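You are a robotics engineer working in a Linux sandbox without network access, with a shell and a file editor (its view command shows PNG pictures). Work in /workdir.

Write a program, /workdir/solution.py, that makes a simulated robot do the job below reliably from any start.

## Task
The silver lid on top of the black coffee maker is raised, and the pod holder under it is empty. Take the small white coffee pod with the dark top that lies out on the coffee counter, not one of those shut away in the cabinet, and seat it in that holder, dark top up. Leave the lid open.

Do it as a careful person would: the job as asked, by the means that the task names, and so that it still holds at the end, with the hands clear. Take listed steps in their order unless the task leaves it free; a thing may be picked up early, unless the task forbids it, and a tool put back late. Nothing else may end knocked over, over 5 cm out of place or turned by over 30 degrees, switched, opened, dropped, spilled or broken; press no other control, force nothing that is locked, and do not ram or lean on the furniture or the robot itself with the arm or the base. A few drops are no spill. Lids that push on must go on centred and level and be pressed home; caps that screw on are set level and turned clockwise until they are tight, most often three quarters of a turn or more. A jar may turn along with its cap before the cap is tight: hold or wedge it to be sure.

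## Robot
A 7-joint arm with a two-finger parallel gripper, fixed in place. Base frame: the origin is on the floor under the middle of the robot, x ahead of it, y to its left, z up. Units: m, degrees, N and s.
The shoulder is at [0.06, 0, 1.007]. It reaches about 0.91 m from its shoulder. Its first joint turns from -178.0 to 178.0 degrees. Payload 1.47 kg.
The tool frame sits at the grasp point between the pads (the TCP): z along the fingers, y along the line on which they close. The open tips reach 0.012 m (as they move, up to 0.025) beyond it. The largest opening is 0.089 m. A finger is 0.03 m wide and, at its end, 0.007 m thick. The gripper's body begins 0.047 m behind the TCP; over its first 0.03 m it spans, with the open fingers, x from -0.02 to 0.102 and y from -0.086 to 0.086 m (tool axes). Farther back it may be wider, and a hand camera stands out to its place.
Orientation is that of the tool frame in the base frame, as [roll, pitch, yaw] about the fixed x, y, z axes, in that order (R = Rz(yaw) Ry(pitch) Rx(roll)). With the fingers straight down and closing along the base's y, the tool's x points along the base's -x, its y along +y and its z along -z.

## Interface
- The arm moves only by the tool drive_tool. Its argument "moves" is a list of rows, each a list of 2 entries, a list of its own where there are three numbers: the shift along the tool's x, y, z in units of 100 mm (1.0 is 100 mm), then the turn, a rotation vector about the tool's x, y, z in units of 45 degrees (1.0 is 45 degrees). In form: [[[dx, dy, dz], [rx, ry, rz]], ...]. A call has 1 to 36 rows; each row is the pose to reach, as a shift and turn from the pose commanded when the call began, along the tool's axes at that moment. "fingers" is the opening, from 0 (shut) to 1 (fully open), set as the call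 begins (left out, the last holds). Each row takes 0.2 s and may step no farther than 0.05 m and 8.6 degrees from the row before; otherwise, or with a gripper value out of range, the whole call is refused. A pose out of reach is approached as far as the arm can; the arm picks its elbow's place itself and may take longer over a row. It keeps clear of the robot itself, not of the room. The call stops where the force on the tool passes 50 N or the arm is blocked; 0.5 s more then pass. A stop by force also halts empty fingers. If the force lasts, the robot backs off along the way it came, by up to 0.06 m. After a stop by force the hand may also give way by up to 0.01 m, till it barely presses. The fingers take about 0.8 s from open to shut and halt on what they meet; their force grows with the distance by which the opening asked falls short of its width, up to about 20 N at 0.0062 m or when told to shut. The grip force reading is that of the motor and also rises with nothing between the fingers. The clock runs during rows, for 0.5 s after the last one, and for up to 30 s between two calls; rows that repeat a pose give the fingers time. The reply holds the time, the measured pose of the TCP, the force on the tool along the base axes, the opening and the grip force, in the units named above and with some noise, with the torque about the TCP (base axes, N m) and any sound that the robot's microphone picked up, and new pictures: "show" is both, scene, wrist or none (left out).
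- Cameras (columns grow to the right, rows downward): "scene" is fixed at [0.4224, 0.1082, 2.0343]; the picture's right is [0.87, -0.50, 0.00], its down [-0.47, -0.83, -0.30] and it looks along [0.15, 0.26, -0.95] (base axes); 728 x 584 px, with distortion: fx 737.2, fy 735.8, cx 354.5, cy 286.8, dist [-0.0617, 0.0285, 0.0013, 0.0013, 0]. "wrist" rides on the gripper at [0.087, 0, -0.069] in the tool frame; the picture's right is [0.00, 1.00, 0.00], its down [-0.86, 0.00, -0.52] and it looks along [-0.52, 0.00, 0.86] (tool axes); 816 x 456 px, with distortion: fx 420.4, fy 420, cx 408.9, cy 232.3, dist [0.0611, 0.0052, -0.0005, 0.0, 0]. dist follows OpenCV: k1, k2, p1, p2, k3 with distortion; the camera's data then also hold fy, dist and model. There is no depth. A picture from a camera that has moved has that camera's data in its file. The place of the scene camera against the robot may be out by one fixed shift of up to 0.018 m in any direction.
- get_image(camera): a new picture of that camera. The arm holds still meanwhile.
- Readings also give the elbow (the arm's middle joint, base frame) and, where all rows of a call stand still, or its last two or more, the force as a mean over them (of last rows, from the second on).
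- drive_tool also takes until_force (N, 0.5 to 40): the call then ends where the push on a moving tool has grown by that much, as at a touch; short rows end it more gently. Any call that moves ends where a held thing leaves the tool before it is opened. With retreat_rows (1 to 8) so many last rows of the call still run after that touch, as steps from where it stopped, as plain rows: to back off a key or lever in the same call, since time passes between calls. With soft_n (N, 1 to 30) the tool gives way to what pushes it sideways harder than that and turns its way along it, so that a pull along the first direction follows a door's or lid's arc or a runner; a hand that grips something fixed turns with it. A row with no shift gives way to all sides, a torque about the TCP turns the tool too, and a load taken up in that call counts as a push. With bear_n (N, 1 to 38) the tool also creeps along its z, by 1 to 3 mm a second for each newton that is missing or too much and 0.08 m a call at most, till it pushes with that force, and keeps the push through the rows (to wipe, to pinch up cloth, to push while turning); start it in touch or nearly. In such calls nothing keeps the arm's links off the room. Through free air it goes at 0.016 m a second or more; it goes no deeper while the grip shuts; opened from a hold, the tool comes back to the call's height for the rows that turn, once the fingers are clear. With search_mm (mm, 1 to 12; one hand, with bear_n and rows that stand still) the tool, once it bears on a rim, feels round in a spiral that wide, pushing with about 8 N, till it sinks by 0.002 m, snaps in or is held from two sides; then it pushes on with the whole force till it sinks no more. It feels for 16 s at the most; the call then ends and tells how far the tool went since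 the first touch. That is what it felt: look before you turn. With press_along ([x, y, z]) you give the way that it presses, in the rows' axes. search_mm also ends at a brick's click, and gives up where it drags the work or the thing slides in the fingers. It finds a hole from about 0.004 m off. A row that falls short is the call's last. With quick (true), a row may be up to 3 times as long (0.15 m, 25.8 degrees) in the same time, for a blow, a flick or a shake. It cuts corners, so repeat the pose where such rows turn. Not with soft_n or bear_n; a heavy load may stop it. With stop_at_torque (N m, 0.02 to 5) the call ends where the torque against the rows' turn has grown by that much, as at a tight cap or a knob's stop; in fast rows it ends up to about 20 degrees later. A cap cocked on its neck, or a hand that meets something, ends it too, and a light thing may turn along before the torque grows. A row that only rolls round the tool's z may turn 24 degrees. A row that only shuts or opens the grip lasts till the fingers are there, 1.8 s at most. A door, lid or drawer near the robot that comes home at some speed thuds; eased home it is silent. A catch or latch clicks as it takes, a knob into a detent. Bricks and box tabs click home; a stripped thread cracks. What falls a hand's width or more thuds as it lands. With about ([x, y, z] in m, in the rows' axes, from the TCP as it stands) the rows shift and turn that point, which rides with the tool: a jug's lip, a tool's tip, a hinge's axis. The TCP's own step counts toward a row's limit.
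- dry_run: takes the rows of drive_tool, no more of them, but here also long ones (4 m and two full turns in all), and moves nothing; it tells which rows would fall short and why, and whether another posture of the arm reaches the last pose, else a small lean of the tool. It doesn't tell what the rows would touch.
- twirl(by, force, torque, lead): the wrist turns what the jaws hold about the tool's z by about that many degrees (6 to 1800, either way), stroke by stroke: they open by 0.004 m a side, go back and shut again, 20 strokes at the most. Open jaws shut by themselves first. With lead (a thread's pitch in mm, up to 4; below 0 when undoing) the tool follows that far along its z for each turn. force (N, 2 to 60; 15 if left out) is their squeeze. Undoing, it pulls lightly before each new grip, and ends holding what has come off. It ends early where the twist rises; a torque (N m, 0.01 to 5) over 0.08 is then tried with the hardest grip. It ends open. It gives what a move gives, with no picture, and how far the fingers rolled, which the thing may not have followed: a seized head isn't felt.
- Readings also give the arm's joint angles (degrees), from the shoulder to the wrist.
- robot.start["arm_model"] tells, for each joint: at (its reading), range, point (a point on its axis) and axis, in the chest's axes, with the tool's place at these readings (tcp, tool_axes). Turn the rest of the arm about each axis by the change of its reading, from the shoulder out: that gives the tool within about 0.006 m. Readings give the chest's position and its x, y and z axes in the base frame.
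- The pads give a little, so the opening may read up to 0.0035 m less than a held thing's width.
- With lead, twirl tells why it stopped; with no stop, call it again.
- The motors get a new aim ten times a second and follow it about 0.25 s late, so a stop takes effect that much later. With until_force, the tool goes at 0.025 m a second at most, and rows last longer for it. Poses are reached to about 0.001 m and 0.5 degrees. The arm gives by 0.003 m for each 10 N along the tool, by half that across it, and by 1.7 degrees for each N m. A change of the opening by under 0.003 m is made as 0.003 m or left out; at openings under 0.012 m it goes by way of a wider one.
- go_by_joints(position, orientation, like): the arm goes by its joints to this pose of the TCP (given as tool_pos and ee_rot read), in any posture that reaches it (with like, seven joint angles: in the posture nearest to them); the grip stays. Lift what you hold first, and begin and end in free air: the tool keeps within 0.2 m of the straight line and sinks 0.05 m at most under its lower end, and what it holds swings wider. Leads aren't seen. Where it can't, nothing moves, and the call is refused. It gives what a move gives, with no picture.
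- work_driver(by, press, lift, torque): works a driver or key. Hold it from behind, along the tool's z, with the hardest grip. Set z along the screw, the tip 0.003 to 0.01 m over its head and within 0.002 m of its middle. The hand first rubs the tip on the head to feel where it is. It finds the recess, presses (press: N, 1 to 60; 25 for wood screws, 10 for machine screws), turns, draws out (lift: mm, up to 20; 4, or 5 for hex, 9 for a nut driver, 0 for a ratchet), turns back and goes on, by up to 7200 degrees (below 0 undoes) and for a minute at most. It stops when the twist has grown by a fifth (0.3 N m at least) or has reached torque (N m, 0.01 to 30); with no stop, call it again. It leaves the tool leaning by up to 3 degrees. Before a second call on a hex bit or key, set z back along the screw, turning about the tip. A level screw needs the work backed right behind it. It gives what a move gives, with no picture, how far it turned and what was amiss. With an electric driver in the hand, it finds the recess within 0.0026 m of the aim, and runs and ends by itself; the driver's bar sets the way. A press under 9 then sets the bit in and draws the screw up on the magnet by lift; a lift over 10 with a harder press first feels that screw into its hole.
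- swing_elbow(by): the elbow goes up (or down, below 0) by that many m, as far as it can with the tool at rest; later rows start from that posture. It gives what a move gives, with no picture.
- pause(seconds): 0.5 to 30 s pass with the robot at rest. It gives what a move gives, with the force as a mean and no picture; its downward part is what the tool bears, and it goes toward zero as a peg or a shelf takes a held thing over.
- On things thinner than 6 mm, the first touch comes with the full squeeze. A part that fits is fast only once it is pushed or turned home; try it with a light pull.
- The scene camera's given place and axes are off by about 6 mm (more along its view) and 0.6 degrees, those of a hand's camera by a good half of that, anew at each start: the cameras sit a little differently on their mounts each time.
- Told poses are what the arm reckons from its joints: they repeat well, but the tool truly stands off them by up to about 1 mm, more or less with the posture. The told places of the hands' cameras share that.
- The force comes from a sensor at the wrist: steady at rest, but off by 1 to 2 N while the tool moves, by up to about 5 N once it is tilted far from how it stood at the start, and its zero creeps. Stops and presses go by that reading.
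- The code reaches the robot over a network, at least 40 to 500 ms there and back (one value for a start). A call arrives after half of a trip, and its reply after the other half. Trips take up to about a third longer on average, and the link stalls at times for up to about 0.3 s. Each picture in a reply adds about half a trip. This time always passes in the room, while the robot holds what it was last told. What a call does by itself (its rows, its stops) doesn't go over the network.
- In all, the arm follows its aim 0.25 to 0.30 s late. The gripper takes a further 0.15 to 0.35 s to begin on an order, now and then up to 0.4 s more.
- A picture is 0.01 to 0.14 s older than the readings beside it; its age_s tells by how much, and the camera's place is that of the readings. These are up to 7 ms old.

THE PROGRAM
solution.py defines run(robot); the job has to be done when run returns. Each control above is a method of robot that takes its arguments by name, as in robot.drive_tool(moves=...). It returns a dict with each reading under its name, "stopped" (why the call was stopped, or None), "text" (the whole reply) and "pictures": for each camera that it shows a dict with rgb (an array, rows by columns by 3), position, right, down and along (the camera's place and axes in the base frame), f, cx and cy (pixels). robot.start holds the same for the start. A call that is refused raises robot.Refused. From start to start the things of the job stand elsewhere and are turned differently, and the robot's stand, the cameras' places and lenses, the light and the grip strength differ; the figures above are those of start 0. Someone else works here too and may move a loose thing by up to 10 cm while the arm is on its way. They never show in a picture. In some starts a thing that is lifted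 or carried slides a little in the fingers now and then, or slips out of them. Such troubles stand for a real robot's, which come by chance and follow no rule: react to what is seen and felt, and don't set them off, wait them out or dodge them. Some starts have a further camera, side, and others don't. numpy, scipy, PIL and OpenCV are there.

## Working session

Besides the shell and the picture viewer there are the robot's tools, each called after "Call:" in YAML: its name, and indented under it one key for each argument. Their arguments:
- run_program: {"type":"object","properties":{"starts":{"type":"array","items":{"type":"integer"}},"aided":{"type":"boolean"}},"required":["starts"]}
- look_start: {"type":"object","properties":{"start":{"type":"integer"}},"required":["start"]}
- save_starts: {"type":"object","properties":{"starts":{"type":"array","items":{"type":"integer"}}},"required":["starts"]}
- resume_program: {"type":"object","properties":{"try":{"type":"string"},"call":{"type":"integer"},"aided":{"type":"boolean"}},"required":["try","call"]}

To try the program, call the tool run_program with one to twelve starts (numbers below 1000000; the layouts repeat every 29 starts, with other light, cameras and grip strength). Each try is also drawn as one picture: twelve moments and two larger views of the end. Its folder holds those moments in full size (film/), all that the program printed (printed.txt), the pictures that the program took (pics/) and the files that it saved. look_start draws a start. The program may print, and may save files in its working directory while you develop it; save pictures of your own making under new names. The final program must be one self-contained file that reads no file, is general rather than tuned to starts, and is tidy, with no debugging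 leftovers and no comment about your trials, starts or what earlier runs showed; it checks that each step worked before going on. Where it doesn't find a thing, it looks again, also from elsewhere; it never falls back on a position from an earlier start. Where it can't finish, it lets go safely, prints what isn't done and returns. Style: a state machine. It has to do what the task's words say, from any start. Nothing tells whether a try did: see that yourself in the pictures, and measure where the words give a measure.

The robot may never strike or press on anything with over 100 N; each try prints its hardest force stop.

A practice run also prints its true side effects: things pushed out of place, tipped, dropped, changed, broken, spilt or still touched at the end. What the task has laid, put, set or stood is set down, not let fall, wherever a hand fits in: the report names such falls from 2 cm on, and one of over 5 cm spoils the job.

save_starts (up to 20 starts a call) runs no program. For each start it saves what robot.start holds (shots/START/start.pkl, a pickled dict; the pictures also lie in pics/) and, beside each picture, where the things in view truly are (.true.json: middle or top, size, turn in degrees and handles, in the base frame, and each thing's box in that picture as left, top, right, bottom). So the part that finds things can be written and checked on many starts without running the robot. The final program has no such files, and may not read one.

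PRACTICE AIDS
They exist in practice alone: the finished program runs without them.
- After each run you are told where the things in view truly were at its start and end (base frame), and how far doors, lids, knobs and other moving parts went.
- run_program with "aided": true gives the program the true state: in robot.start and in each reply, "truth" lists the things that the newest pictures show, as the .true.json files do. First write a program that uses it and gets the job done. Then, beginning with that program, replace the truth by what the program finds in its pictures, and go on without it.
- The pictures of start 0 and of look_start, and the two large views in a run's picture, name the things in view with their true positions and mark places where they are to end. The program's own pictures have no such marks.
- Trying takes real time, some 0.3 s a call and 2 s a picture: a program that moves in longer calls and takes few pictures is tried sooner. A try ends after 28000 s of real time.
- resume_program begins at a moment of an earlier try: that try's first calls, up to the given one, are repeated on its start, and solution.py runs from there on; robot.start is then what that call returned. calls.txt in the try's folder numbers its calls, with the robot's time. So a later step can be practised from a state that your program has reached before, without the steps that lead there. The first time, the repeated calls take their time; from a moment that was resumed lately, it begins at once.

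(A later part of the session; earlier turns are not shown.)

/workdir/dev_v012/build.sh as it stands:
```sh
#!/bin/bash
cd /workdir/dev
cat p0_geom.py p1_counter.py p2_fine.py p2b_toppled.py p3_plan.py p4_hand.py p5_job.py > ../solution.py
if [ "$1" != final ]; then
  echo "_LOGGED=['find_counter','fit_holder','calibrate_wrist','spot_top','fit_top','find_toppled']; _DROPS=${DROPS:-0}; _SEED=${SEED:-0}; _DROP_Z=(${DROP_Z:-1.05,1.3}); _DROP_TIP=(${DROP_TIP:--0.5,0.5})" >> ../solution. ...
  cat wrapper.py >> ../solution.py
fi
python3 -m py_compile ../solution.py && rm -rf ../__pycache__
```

View /tmp/ends030.png

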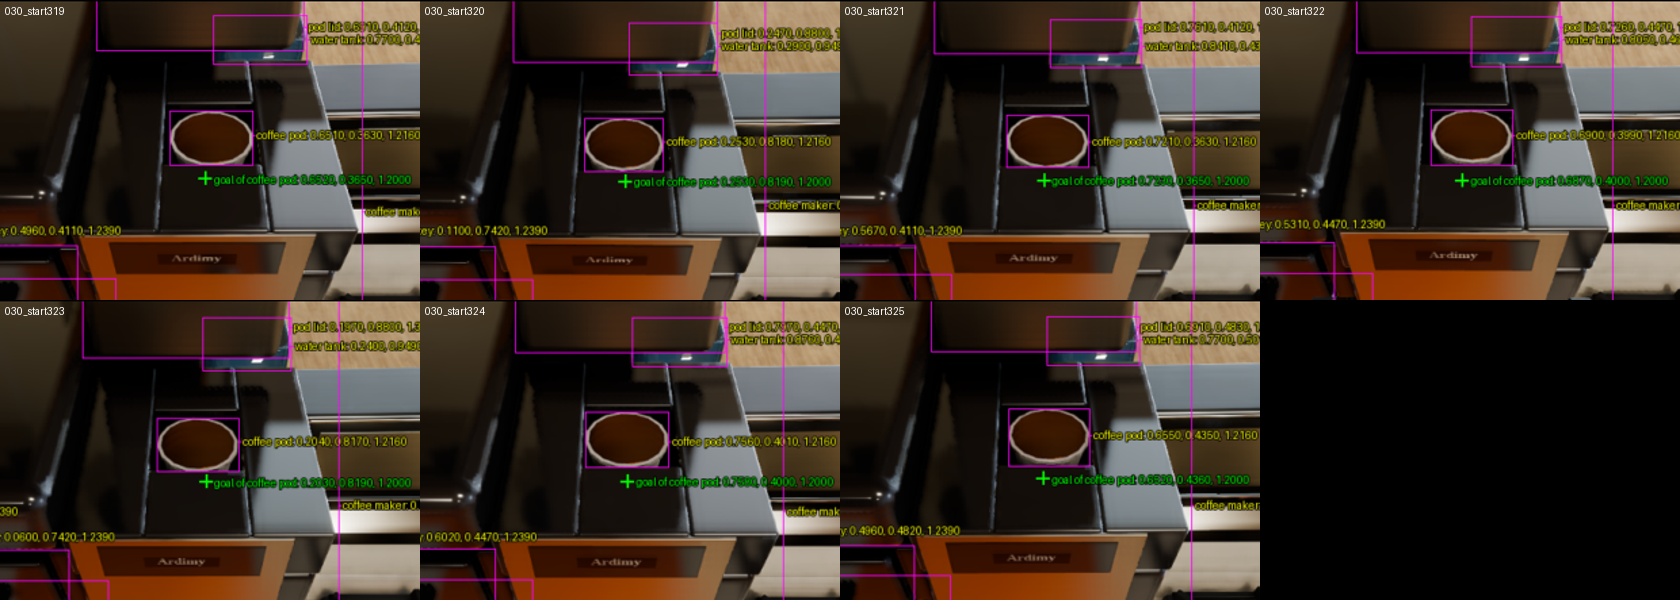

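View /workdir/runs/030_start325/film.png

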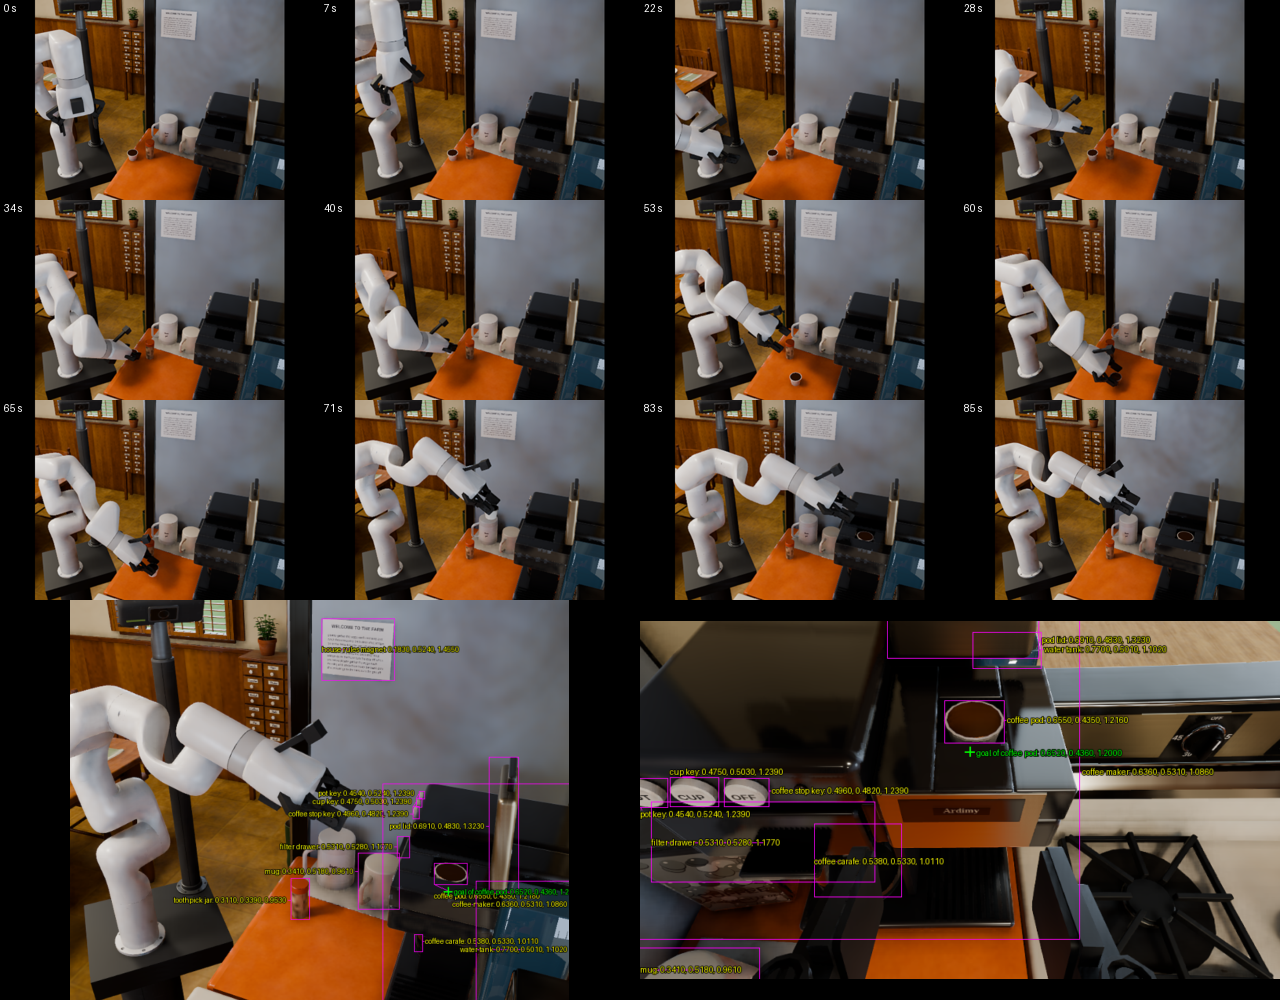

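```bash
cd /workdir; ls runs | cut -d_ -f1 | sort | uniq -c | tr '\n' ' '; echo; ls runs/028_start297; head -c 1500 runs/028_start297/log.txt; echo; grep -il "left the\|leaves\|slipp" runs/*/log.txt | tr '\n' ' '; echo; ls runs/*/log.txt | wc -l
```

```text
      3 003       2 004       1 005       4 006       2 007       8 008      12 009       4 010       3 011       4 012       6 013       1 014       5 015       5 016       1 017       2 018       2 019       4 020       6 021      12 022      12 026      12 027       1 028      10 029       7 030 
calls.txt
film
film.png
log.txt
pics
printed.txt
snap_00_wrist_turn_hand.pkl
snap_01_wrist_find_holder.pkl
snap_02_wrist_find_holder.pkl
snap_03_wrist_find_pod.pkl
snap_04_wrist_approach.pkl
snap_05_wrist_approach.pkl
snap_06_wrist_approach.pkl
snap_07_wrist_carry.pkl
snap_08_wrist_insert.pkl
snap_09_wrist_verify.pkl
solution.py
FIND_COUNTER
      find_counter ('F', [0.7199, 0.4229], np.float64(-44.3)) 0.7s
TURN_HAND
   1 t 7.6 [0.3856, 0.0541, 1.3172] [-179.9, 0.1, 28.4] F [-0.1, 0.1, -0.1] gap 0.0887 0.0 q [43, -8, -27, 62, -4, 125, -15] elb [0.08, -0.01, 1.3] 
   2 t 9.5 [0.3856, 0.0544, 1.3172] [-179.9, 0.1, 28.5] F [0.0, -0.1, 0.1] gap 0.0887 0.0 q [12, -7, -2, 62, 0, 125, -19] elb [0.08, 0.0, 1.3] 
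   3 t 11.6 [0.4601, 0.2145, 1.2996] [-179.9, -39.9, 28.1] F [-0.5, 0.0, -0.3] gap 0.0887 0.0 q [14, -27, 9, 104, 8, 62, -6] elb [-0.02, -0.01, 1.29] 
   4 snap 0 wrist [([0.511, 0.215, 0.926], 0)]
      calibrate_wrist ([0.0014, -0.003, -0.0015], 0.6998) 0.2s
FIND_HOLDER
   5 t 14.2 [0.5907, 0.302, 1.3297] [-179.9, -67.9, 45.5] F [-0.4, 0.6, -1.3] gap 0.0887 0.1 q [28, -8, -1, 100, 40, 27, -44] elb [0.07, 0.0, 1.3] 
   6 snap 1 wrist [([0.511, 0.215, 0.926], 0)]
      fit_holder (('F', [0.7235, 0.4355], np.float64(-44.9)), 1.1267) 0.1s
   7 t 16.1 [0.6733, 0.3867, 1.2905] [-179.9, -67.8, 45.5] F [-0.6, 0.5, -1.5] gap 0.0887 0.1 q [30, 14, 1, 80, 37, 23, -40] elb [0.17, 0.06, 1.28] 
   8 snap 2 wrist [([0.511, 0.215, 0.926], 0)]
      fit_holder (('F', [0.7251, 0.4351], np.float64(-44.6)), 0.9408) 0.0s
   9 dry would fall short: row 1 (row 1: the arm is stretched; short by 0.01 m and 2.0 degrees; another posture of the 
   10 dry every row is in reach
   11 t 18.3 [0.5922, 0.3132, 1.3003] [-180.0, -68.0, 45.4] F [-0.6, 0.7, -1.1] gap 0.0887 0.1 q [28, -7, 1, 103, 44, 23, -48] elb [0.07, 0.01, 1.3] 
F
runs/009_start10/log.txt runs/009_start12/log.txt runs/009_start13/log.txt runs/010_start10/log.txt runs/012_start10/log.txt runs/013_start2/log.txt runs/013_start7/log.txt runs/016_start9/log.txt 
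93
```

```bash
cd /workdir; cat dev/build.sh; ls dev; grep -ih "left the\|leaves\|no longer\|gone" runs/*/log.txt | cut -c1-260 | head -40
```

```text
#!/bin/bash
cd /workdir/dev
cat p0_geom.py p1_counter.py p2_fine.py p2b_toppled.py p3_plan.py p3b_arm.py p4_hand.py p5_job.py > ../solution.py
if [ "$1" != final ]; then
  echo "_LOGGED=['find_counter','fit_holder','calibrate_wrist','find_standing','fit_top','find_toppled']; _DROPS=${DROPS:-0}; _SEED=${SEED:-0}; _DROP_Z=(${DROP_Z:-1.05,1.3}); _DROP_TIP=(${DROP_TIP:--0.5,0.5})" >> ../solution.py
  cat wrapper.py >> ../solution.py
fi
python3 -m py_compile ../solution.py && rm -rf ../__pycache__
build.sh
common.py
ed.py
exp1.py
exp2.py
exp3.py
fake.py
fingers.py
kin.py
lib.py
lib0.py
p0_geom.py
p1_counter.py
p2_fine.py
p2b_old.txt
p2b_toppled.py
p3_plan.py
p3b_arm.py
p4_hand.py
p5_job.py
summ.py
t_again.py
t_arm.py
t_balls.py
t_bay.py
t_bias.py
t_case.py
t_clutter.py
t_clutter2.py
t_col.py
t_counter.py
t_counter2.py
t_cover.py
t_cover2.py
t_deg.py
t_false.py
t_fine.py
t_ik.py
t_levels.py
t_log.py
t_marg.py
t_mast.py
t_open.py
t_rand.py
t_show.py
t_sim.py
t_spot.py
t_top.py
t_top2.py
t_top3.py
t_turn.py
wrapper.py
   22 t 33.1 [0.5563, 0.2541, 0.9996] [-179.8, -58.7, 27.5] F [-0.1, 0.5, -0.7] gap 0.0423 0.1 q [-53, -11, 85, 126, 139, 4, -127] elb [0.07, 0.07, 1.3] stopped in row 5: the held thing left the tool; the commanded pose is now the measured one
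   38 t 55.7 [0.5118, 0.2333, 1.0796] [-179.8, -59.1, 27.6] F [0.1, 0.2, -0.2] gap 0.0428 0.0 q [16, -20, 22, 141, 77, -4, -66] elb [0.0, 0.0, 1.3] stopped in row 4: the held thing left the tool; the commanded pose is now the measured one
   24 t 40.4 [0.5069, 0.1668, 1.1003] [180.0, -59.0, 20.4] F [-1.1, -0.3, 0.3] gap 0.0428 0.2 q [-7, -33, 34, 146, 72, 8, -56] elb [-0.06, 0.05, 1.28] stopped in row 5: the held thing left the tool; the commanded pose is now the measured one
   23 t 37.5 [0.453, 0.2077, 1.2047] [-179.9, -55.9, 64.4] F [-0.2, -0.2, -0.8] gap 0.0429 0.0 q [57, -41, -32, 131, 20, 41, -51] elb [-0.0, -0.15, 1.26] stopped in row 10: the held thing left the tool; the commanded pose is now the measured one heard=thud
   25 t 36.6 [0.5664, 0.2751, 1.2564] [179.7, -61.6, 40.6] F [0.2, 0.1, 0.0] gap 0.0432 0.0 q [-10, -18, 32, 113, 51, 29, -48] elb [0.02, 0.04, 1.3] stopped in row 13: the held thing left the tool; the commanded pose is now the measured one heard=thud
   trouble: the pod was no longer seen in its place
   trouble: the pod was no longer seen in its place
   trouble: the pod was no longer seen in its place
   trouble: the pod was no longer seen in its place
   trouble: the pod was no longer seen in its place
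   trouble: the pod was no longer seen in its place
   trouble: the pod was no longer seen in its place
   trouble: the pod was no longer seen in its place
   trouble: the pod was no longer seen in its place
   trouble: the pod was no longer seen in its place
   trouble: the pod was no longer seen in its place
   trouble: the pod was no longer seen in its place
   trouble: the pod was no longer seen in its place
   trouble: the pod was no longer seen in its place
   trouble: the pod was no longer seen in its place
   trouble: the pod was no longer seen in its place
   trouble: the pod was no longer seen in its place
   trouble: the pod was no longer seen in its place
   trouble: the pod was no longer seen in its place
   trouble: the pod was no longer seen in its place
SEQ ['find_counter', 'turn_hand', 'find_holder', 'find_pod', 'approach', 'grip', 'carry', 'back_off', 'find_pod', 'approach', 'grip', 'set_down', 'put_back', 'back_off', 'find_pod', 'approach', 'grip', 'set_down', 'put_back', 'back_off', 'find_pod', 'approach[
   38 t 63.0 [0.5065, 0.1301, 0.9951] [-169.7, -11.1, 9.7] F [-0.4, 0.0, -0.3] gap 0.0411 0.1 q [-29, -13, 38, 126, 22, 55, -13] elb [0.05, 0.04, 1.3] stopped in row 12: the held thing left the tool; the commanded pose is now the measured one
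   69 t 115.3 [0.5247, 0.162, 0.9997] [-176.7, 8.9, -0.7] F [0.1, 0.2, 0.2] gap 0.0411 0.1 q [-4, 10, 23, 99, 2, 79, 19] elb [0.16, 0.01, 1.29] stopped in row 16: the held thing left the tool; the commanded pose is now the measured one
   trouble: the pod was no longer seen in its place
SEQ ['find_counter', 'turn_hand', 'find_holder', 'find_pod', 'approach', 'grip', 'carry', 'back_off', 'find_pod', 'approach[the pod was no longer seen in its place]', 'back_off', 'find_pod[the hand has no way to the pod]', 'give_up[the hand has no way to the p
   189 t 232.4 [0.5557, 0.2839, 0.9911] [-175.1, -41.3, 41.1] F [0.8, 0.9, 2.1] gap 0.042 0.0 q [-62, 25, 90, 130, -28, 12, 1] elb [0.16, -0.08, 1.27] stopped in row 8: the held thing left the tool; the commanded pose is now the measured one
   trouble: the pod was no longer seen in its place
   trouble: the pod was no longer seen in its place
   trouble: the pod was no longer seen in its place
   trouble: the pod was no longer seen in its place
   trouble: the pod was no longer seen in its place
   trouble: the pod was no longer seen in its place
   trouble: the pod was no longer seen in its place
   trouble: the pod was no longer seen in its place
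   trouble: the pod was no longer seen in its place
```

```bash
cd /workdir; python3 - <<'E'
import glob,re,numpy as np
rows=[]
for f in sorted(glob.glob('runs/*/log.txt')):
    L=open(f).read().splitlines()
    for i,l in enumerate(L):
        if l.strip()=='CARRY':
            prev=[x for x in L[max(0,i-6):i] if ' gap ' in x]
            nxt=[x for x in L[i+1:i+4] if ' gap ' in x]
            if not prev or not nxt: continue
            m=re.search(r'gap ([\d.]+) ([\d.]+)',prev[-1])
            m2=re.search(r'gap ([\d.]+) ([\d.]+)',nxt[0])
            rows.append((f.split('/')[1],float(m[1]),float(m[2]),float(m2[1]),float(m2[2]),'left the tool' in nxt[0]))
ok=[r for r in rows if not r[5] and r[4]>3]
print(len(rows),'carries;',len(ok),'held')
a=np.array([r[1:5] for r in ok])
print('held: gap before  ',np.percentile(a[:,0],[0,10,50,90,100]))
print('held: force before',np.percentile(a[:,1],[0,10,50,90,100]))
print('held: gap change mm',np.round(1000*np.percentile(a[:,2]-a[:,0],[0,10,50,90,100]),2))
for r in rows:
    if r[5]: print('LOST',r)
E
```

```text
99 carries; 98 held
held: gap before   [0.0471 0.0471 0.0475 0.0477 0.0477]
held: force before [14.4  16.27 18.3  19.7  21.8 ]
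held: gap change mm [-0.6  0.   0.   0.   0. ]
LOST ('009_start10', 0.0471, 18.5, 0.0423, 0.1, True)
```

```bash
cd /workdir; for f in $(grep -l "left the tool" runs/*/log.txt); do echo "== $f"; grep -B4 "left the tool" $f | cut -c1-135; done; sed -n 1,200p dev/wrapper.py | grep -n -i "drop" | head -20
```

```text
== runs/009_start10/log.txt
GRIP
   20 t 29.6 [0.568, 0.2616, 0.9549] [-180.0, -59.2, 27.7] F [0.3, 0.1, -0.4] gap 0.0699 0.0 q [-73, -21, 102, 127, 143, 14, -125] elb 
   21 t 31.6 [0.5671, 0.2612, 0.955] [-180.0, -59.2, 27.7] F [0.2, 0.1, -0.2] gap 0.0471 18.5 q [-72, -21, 101, 127, 144, 14, -125] elb
CARRY
   22 t 33.1 [0.5563, 0.2541, 0.9996] [-179.8, -58.7, 27.5] F [-0.1, 0.5, -0.7] gap 0.0423 0.1 q [-53, -11, 85, 126, 139, 4, -127] elb 
--
   36 t 54.0 [0.5322, 0.2451, 0.9997] [-179.4, -59.2, 27.5] F [0.2, 0.0, -0.6] gap 0.0476 18.2 q [-31, -13, 63, 131, 142, 5, -130] elb 
   37 snap 11 wrist [([0.539, 0.249, 0.971], 1)]
      spot_top ([0.5393, 0.2492, 0.988], 0.5939) 0.0s
      fit_top ([0.539, 0.2486, 0.9881], [-0.0024, 0.0028, 1.0]) 0.0s
   38 t 55.7 [0.5118, 0.2333, 1.0796] [-179.8, -59.1, 27.6] F [0.1, 0.2, -0.2] gap 0.0428 0.0 q [16, -20, 22, 141, 77, -4, -66] elb [0.
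== runs/009_start12/log.txt
   22 t 38.2 [0.537, 0.178, 1.0004] [180.0, -58.8, 20.6] F [-1.2, 0.1, -0.2] gap 0.0477 16.4 q [-35, -22, 61, 138, 131, 9, -113] elb [0
   23 snap 7 wrist [([0.544, 0.18, 0.972], 0)]
      spot_top ([0.5445, 0.1813, 0.9887], 0.8217) 0.0s
      fit_top ([0.5438, 0.1804, 0.9886], [0.0243, 0.0235, 0.9994]) 0.0s
   24 t 40.4 [0.5069, 0.1668, 1.1003] [180.0, -59.0, 20.4] F [-1.1, -0.3, 0.3] gap 0.0428 0.2 q [-7, -33, 34, 146, 72, 8, -56] elb [-0.
== runs/009_start13/log.txt
   21 t 34.5 [0.4142, 0.2269, 1.0002] [-179.7, -55.8, 78.9] F [0.1, 0.0, -0.5] gap 0.0473 15.6 q [76, -46, -56, 154, 25, 25, -80] elb [
   22 snap 7 wrist [([0.415, 0.233, 0.97], 1)]
      spot_top ([0.4154, 0.2335, 0.9879], 0.2414) 0.0s
      fit_top ([0.4153, 0.2341, 0.9865], [0.0038, 0.0335, 0.9994]) 0.0s
   23 t 37.5 [0.453, 0.2077, 1.2047] [-179.9, -55.9, 64.4] F [-0.2, -0.2, -0.8] gap 0.0429 0.0 q [57, -41, -32, 131, 20, 41, -51] elb [
== runs/010_start10/log.txt
   23 t 33.5 [0.557, 0.2564, 0.986] [179.9, -62.3, 27.4] F [0.4, -0.2, -0.6] gap 0.0471 18.3 q [-58, -20, 87, 129, 146, 14, -128] elb [
   24 snap 7 wrist [([0.561, 0.258, 0.971], 0)]
      spot_top ([0.5611, 0.2589, 0.9879], 0.6188) 0.0s
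      fit_top ([0.5613, 0.2585, 0.9873], [-0.0066, -0.0042, 1.0]) 0.0s
   25 t 36.6 [0.5664, 0.2751, 1.2564] [179.7, -61.6, 40.6] F [0.2, 0.1, 0.0] gap 0.0432 0.0 q [-10, -18, 32, 113, 51, 29, -48] elb [0.0
== runs/013_start2/log.txt
   35 t 58.5 [0.4844, 0.0979, 0.942] [-179.4, -68.0, 54.5] F [-1.2, -0.9, 0.2] gap 0.0477 16.0 q [-10, -12, 1, 153, 95, 57, -137] elb [
   36 t 60.0 [0.4743, 0.0832, 0.9869] [-179.4, -67.9, 54.4] F [-1.2, -0.8, -0.1] gap 0.0477 16.2 q [-12, -20, -1, 153, 87, 59, -128] el
SET_DOWN
   37 dry every row is in reach
   38 t 63.0 [0.5065, 0.1301, 0.9951] [-169.7, -11.1, 9.7] F [-0.4, 0.0, -0.3] gap 0.0411 0.1 q [-29, -13, 38, 126, 22, 55, -13] elb [0
--
   66 t 109.8 [0.6043, 0.2955, 0.944] [179.9, -55.0, 65.8] F [-0.6, -0.8, 0.1] gap 0.0471 16.6 q [-9, 17, 33, 117, 78, 28, -112] elb [0
   67 t 111.5 [0.5997, 0.2849, 0.9896] [179.9, -54.9, 65.8] F [-0.4, -0.6, -0.4] gap 0.0471 16.1 q [-10, 10, 32, 118, 73, 32, -104] elb
SET_DOWN
   68 dry every row is in reach
   69 t 115.3 [0.5247, 0.162, 0.9997] [-176.7, 8.9, -0.7] F [0.1, 0.2, 0.2] gap 0.0411 0.1 q [-4, 10, 23, 99, 2, 79, 19] elb [0.16, 0.0
== runs/013_start7/log.txt
   186 t 228.9 [0.5329, 0.2919, 0.9415] [-180.0, -2.1, 29.1] F [0.3, 0.4, 0.1] gap 0.0472 16.2 q [-20, 30, 63, 100, -30, 66, 22] elb [0
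   187 t 230.3 [0.5331, 0.2917, 0.9863] [-179.9, -1.7, 29.1] F [0.3, 0.4, -0.4] gap 0.0472 16.4 q [-21, 28, 66, 95, -27, 73, 21] elb [0
SET_DOWN
   188 dry every row is in reach
   189 t 232.4 [0.5557, 0.2839, 0.9911] [-175.1, -41.3, 41.1] F [0.8, 0.9, 2.1] gap 0.042 0.0 q [-62, 25, 90, 130, -28, 12, 1] elb [0.1
== runs/016_start9/log.txt
   36 t 52.0 [0.516, 0.1706, 0.9424] [-179.8, -64.0, 33.7] F [-0.1, -0.1, 0.7] gap 0.07 0.1 q [108, -36, -90, 161, 5, -42, -42] elb [0.
GRIP
   37 t 52.9 [0.5157, 0.1709, 0.9437] [-179.8, -64.0, 33.3] F [-0.5, 0.4, 0.6] gap 0.07 0.2 q [108, -36, -90, 161, 5, -42, -42] elb [0.
   38 t 55.7 [0.5157, 0.1709, 0.9437] [-179.8, -64.0, 33.3] F [-0.2, -0.1, 0.7] gap 0.0475 20.5 q [108, -36, -90, 161, 5, -42, -42] elb
   39 t 57.3 [0.5031, 0.1626, 0.9879] [-179.9, -64.0, 33.8] F [-0.3, 0.0, 0.7] gap 0.0425 0.0 q [86, -34, -67, 164, 9, -32, -40] elb [0
--
      find_standing (('Pod', [0.5467, 0.1874, 0.9265], 0, 0), 0.6674) 0.1s
GRIP
   51 t 73.2 [0.5414, 0.1845, 0.9536] [179.7, -56.1, 28.6] F [-0.2, -0.1, 0.9] gap 0.07 0.0 q [102, -11, -84, 154, -5, -28, -11] elb [0
   52 t 75.7 [0.5415, 0.1846, 0.9539] [-179.6, -55.8, 28.1] F [-0.2, -0.1, 1.0] gap 0.0473 20.0 q [101, -11, -83, 154, -5, -28, -11] el
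   53 t 77.5 [0.5302, 0.1779, 0.9988] [-179.6, -55.9, 28.1] F [-0.1, -0.1, 0.7] gap 0.0428 0.1 q [66, -18, -45, 155, 5, -18, -19] elb [
--
   142 t 207.3 [0.6, 0.1952, 0.9414] [179.9, -52.0, 50.3] F [0.0, -0.6, 0.9] gap 0.07 0.0 q [59, 9, -46, 127, 92, 32, -112] elb [0.13, 
GRIP
   143 t 208.1 [0.6, 0.1952, 0.9416] [179.9, -52.0, 50.2] F [0.1, -0.5, 0.9] gap 0.07 0.1 q [59, 8, -46, 127, 92, 32, -112] elb [0.13, 
   144 t 210.6 [0.6002, 0.1947, 0.9418] [179.9, -52.0, 50.0] F [0.1, -0.3, 0.6] gap 0.0452 20.3 q [59, 8, -46, 127, 92, 32, -112] elb [
   145 t 212.3 [0.5928, 0.1876, 0.9881] [179.8, -52.1, 50.0] F [-0.1, -0.4, 0.9] gap 0.038 0.1 q [60, -1, -45, 128, 79, 27, -101] elb [
42:    if _DROPS: MAX_VISITS = 16
60:    if _DROPS:
61:        rng = np.random.default_rng(int(abs(robot.start['tool_pos'][1]) * 1e5) + _SEED); left = [_DROPS]; carry = job.carry
62:        def dropping():
66:            z = rng.uniform(*_DROP_Z); hand.move(*[p for p in poses if p[0][2] < z])
68:                hand.move((hand.pos, hand.rot @ Rotation.from_rotvec([0, -rng.uniform(*_DROP_TIP), rng.uniform(-1, 1) * _DROP_TIP[1] * 0.7]).as_matrix()))
69:                L('   DROP at', _r(job.frame.from_base(hand.pos) * 1000, 0)); hand.set_gap(0.052)
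71:        job.carry = dropping
```

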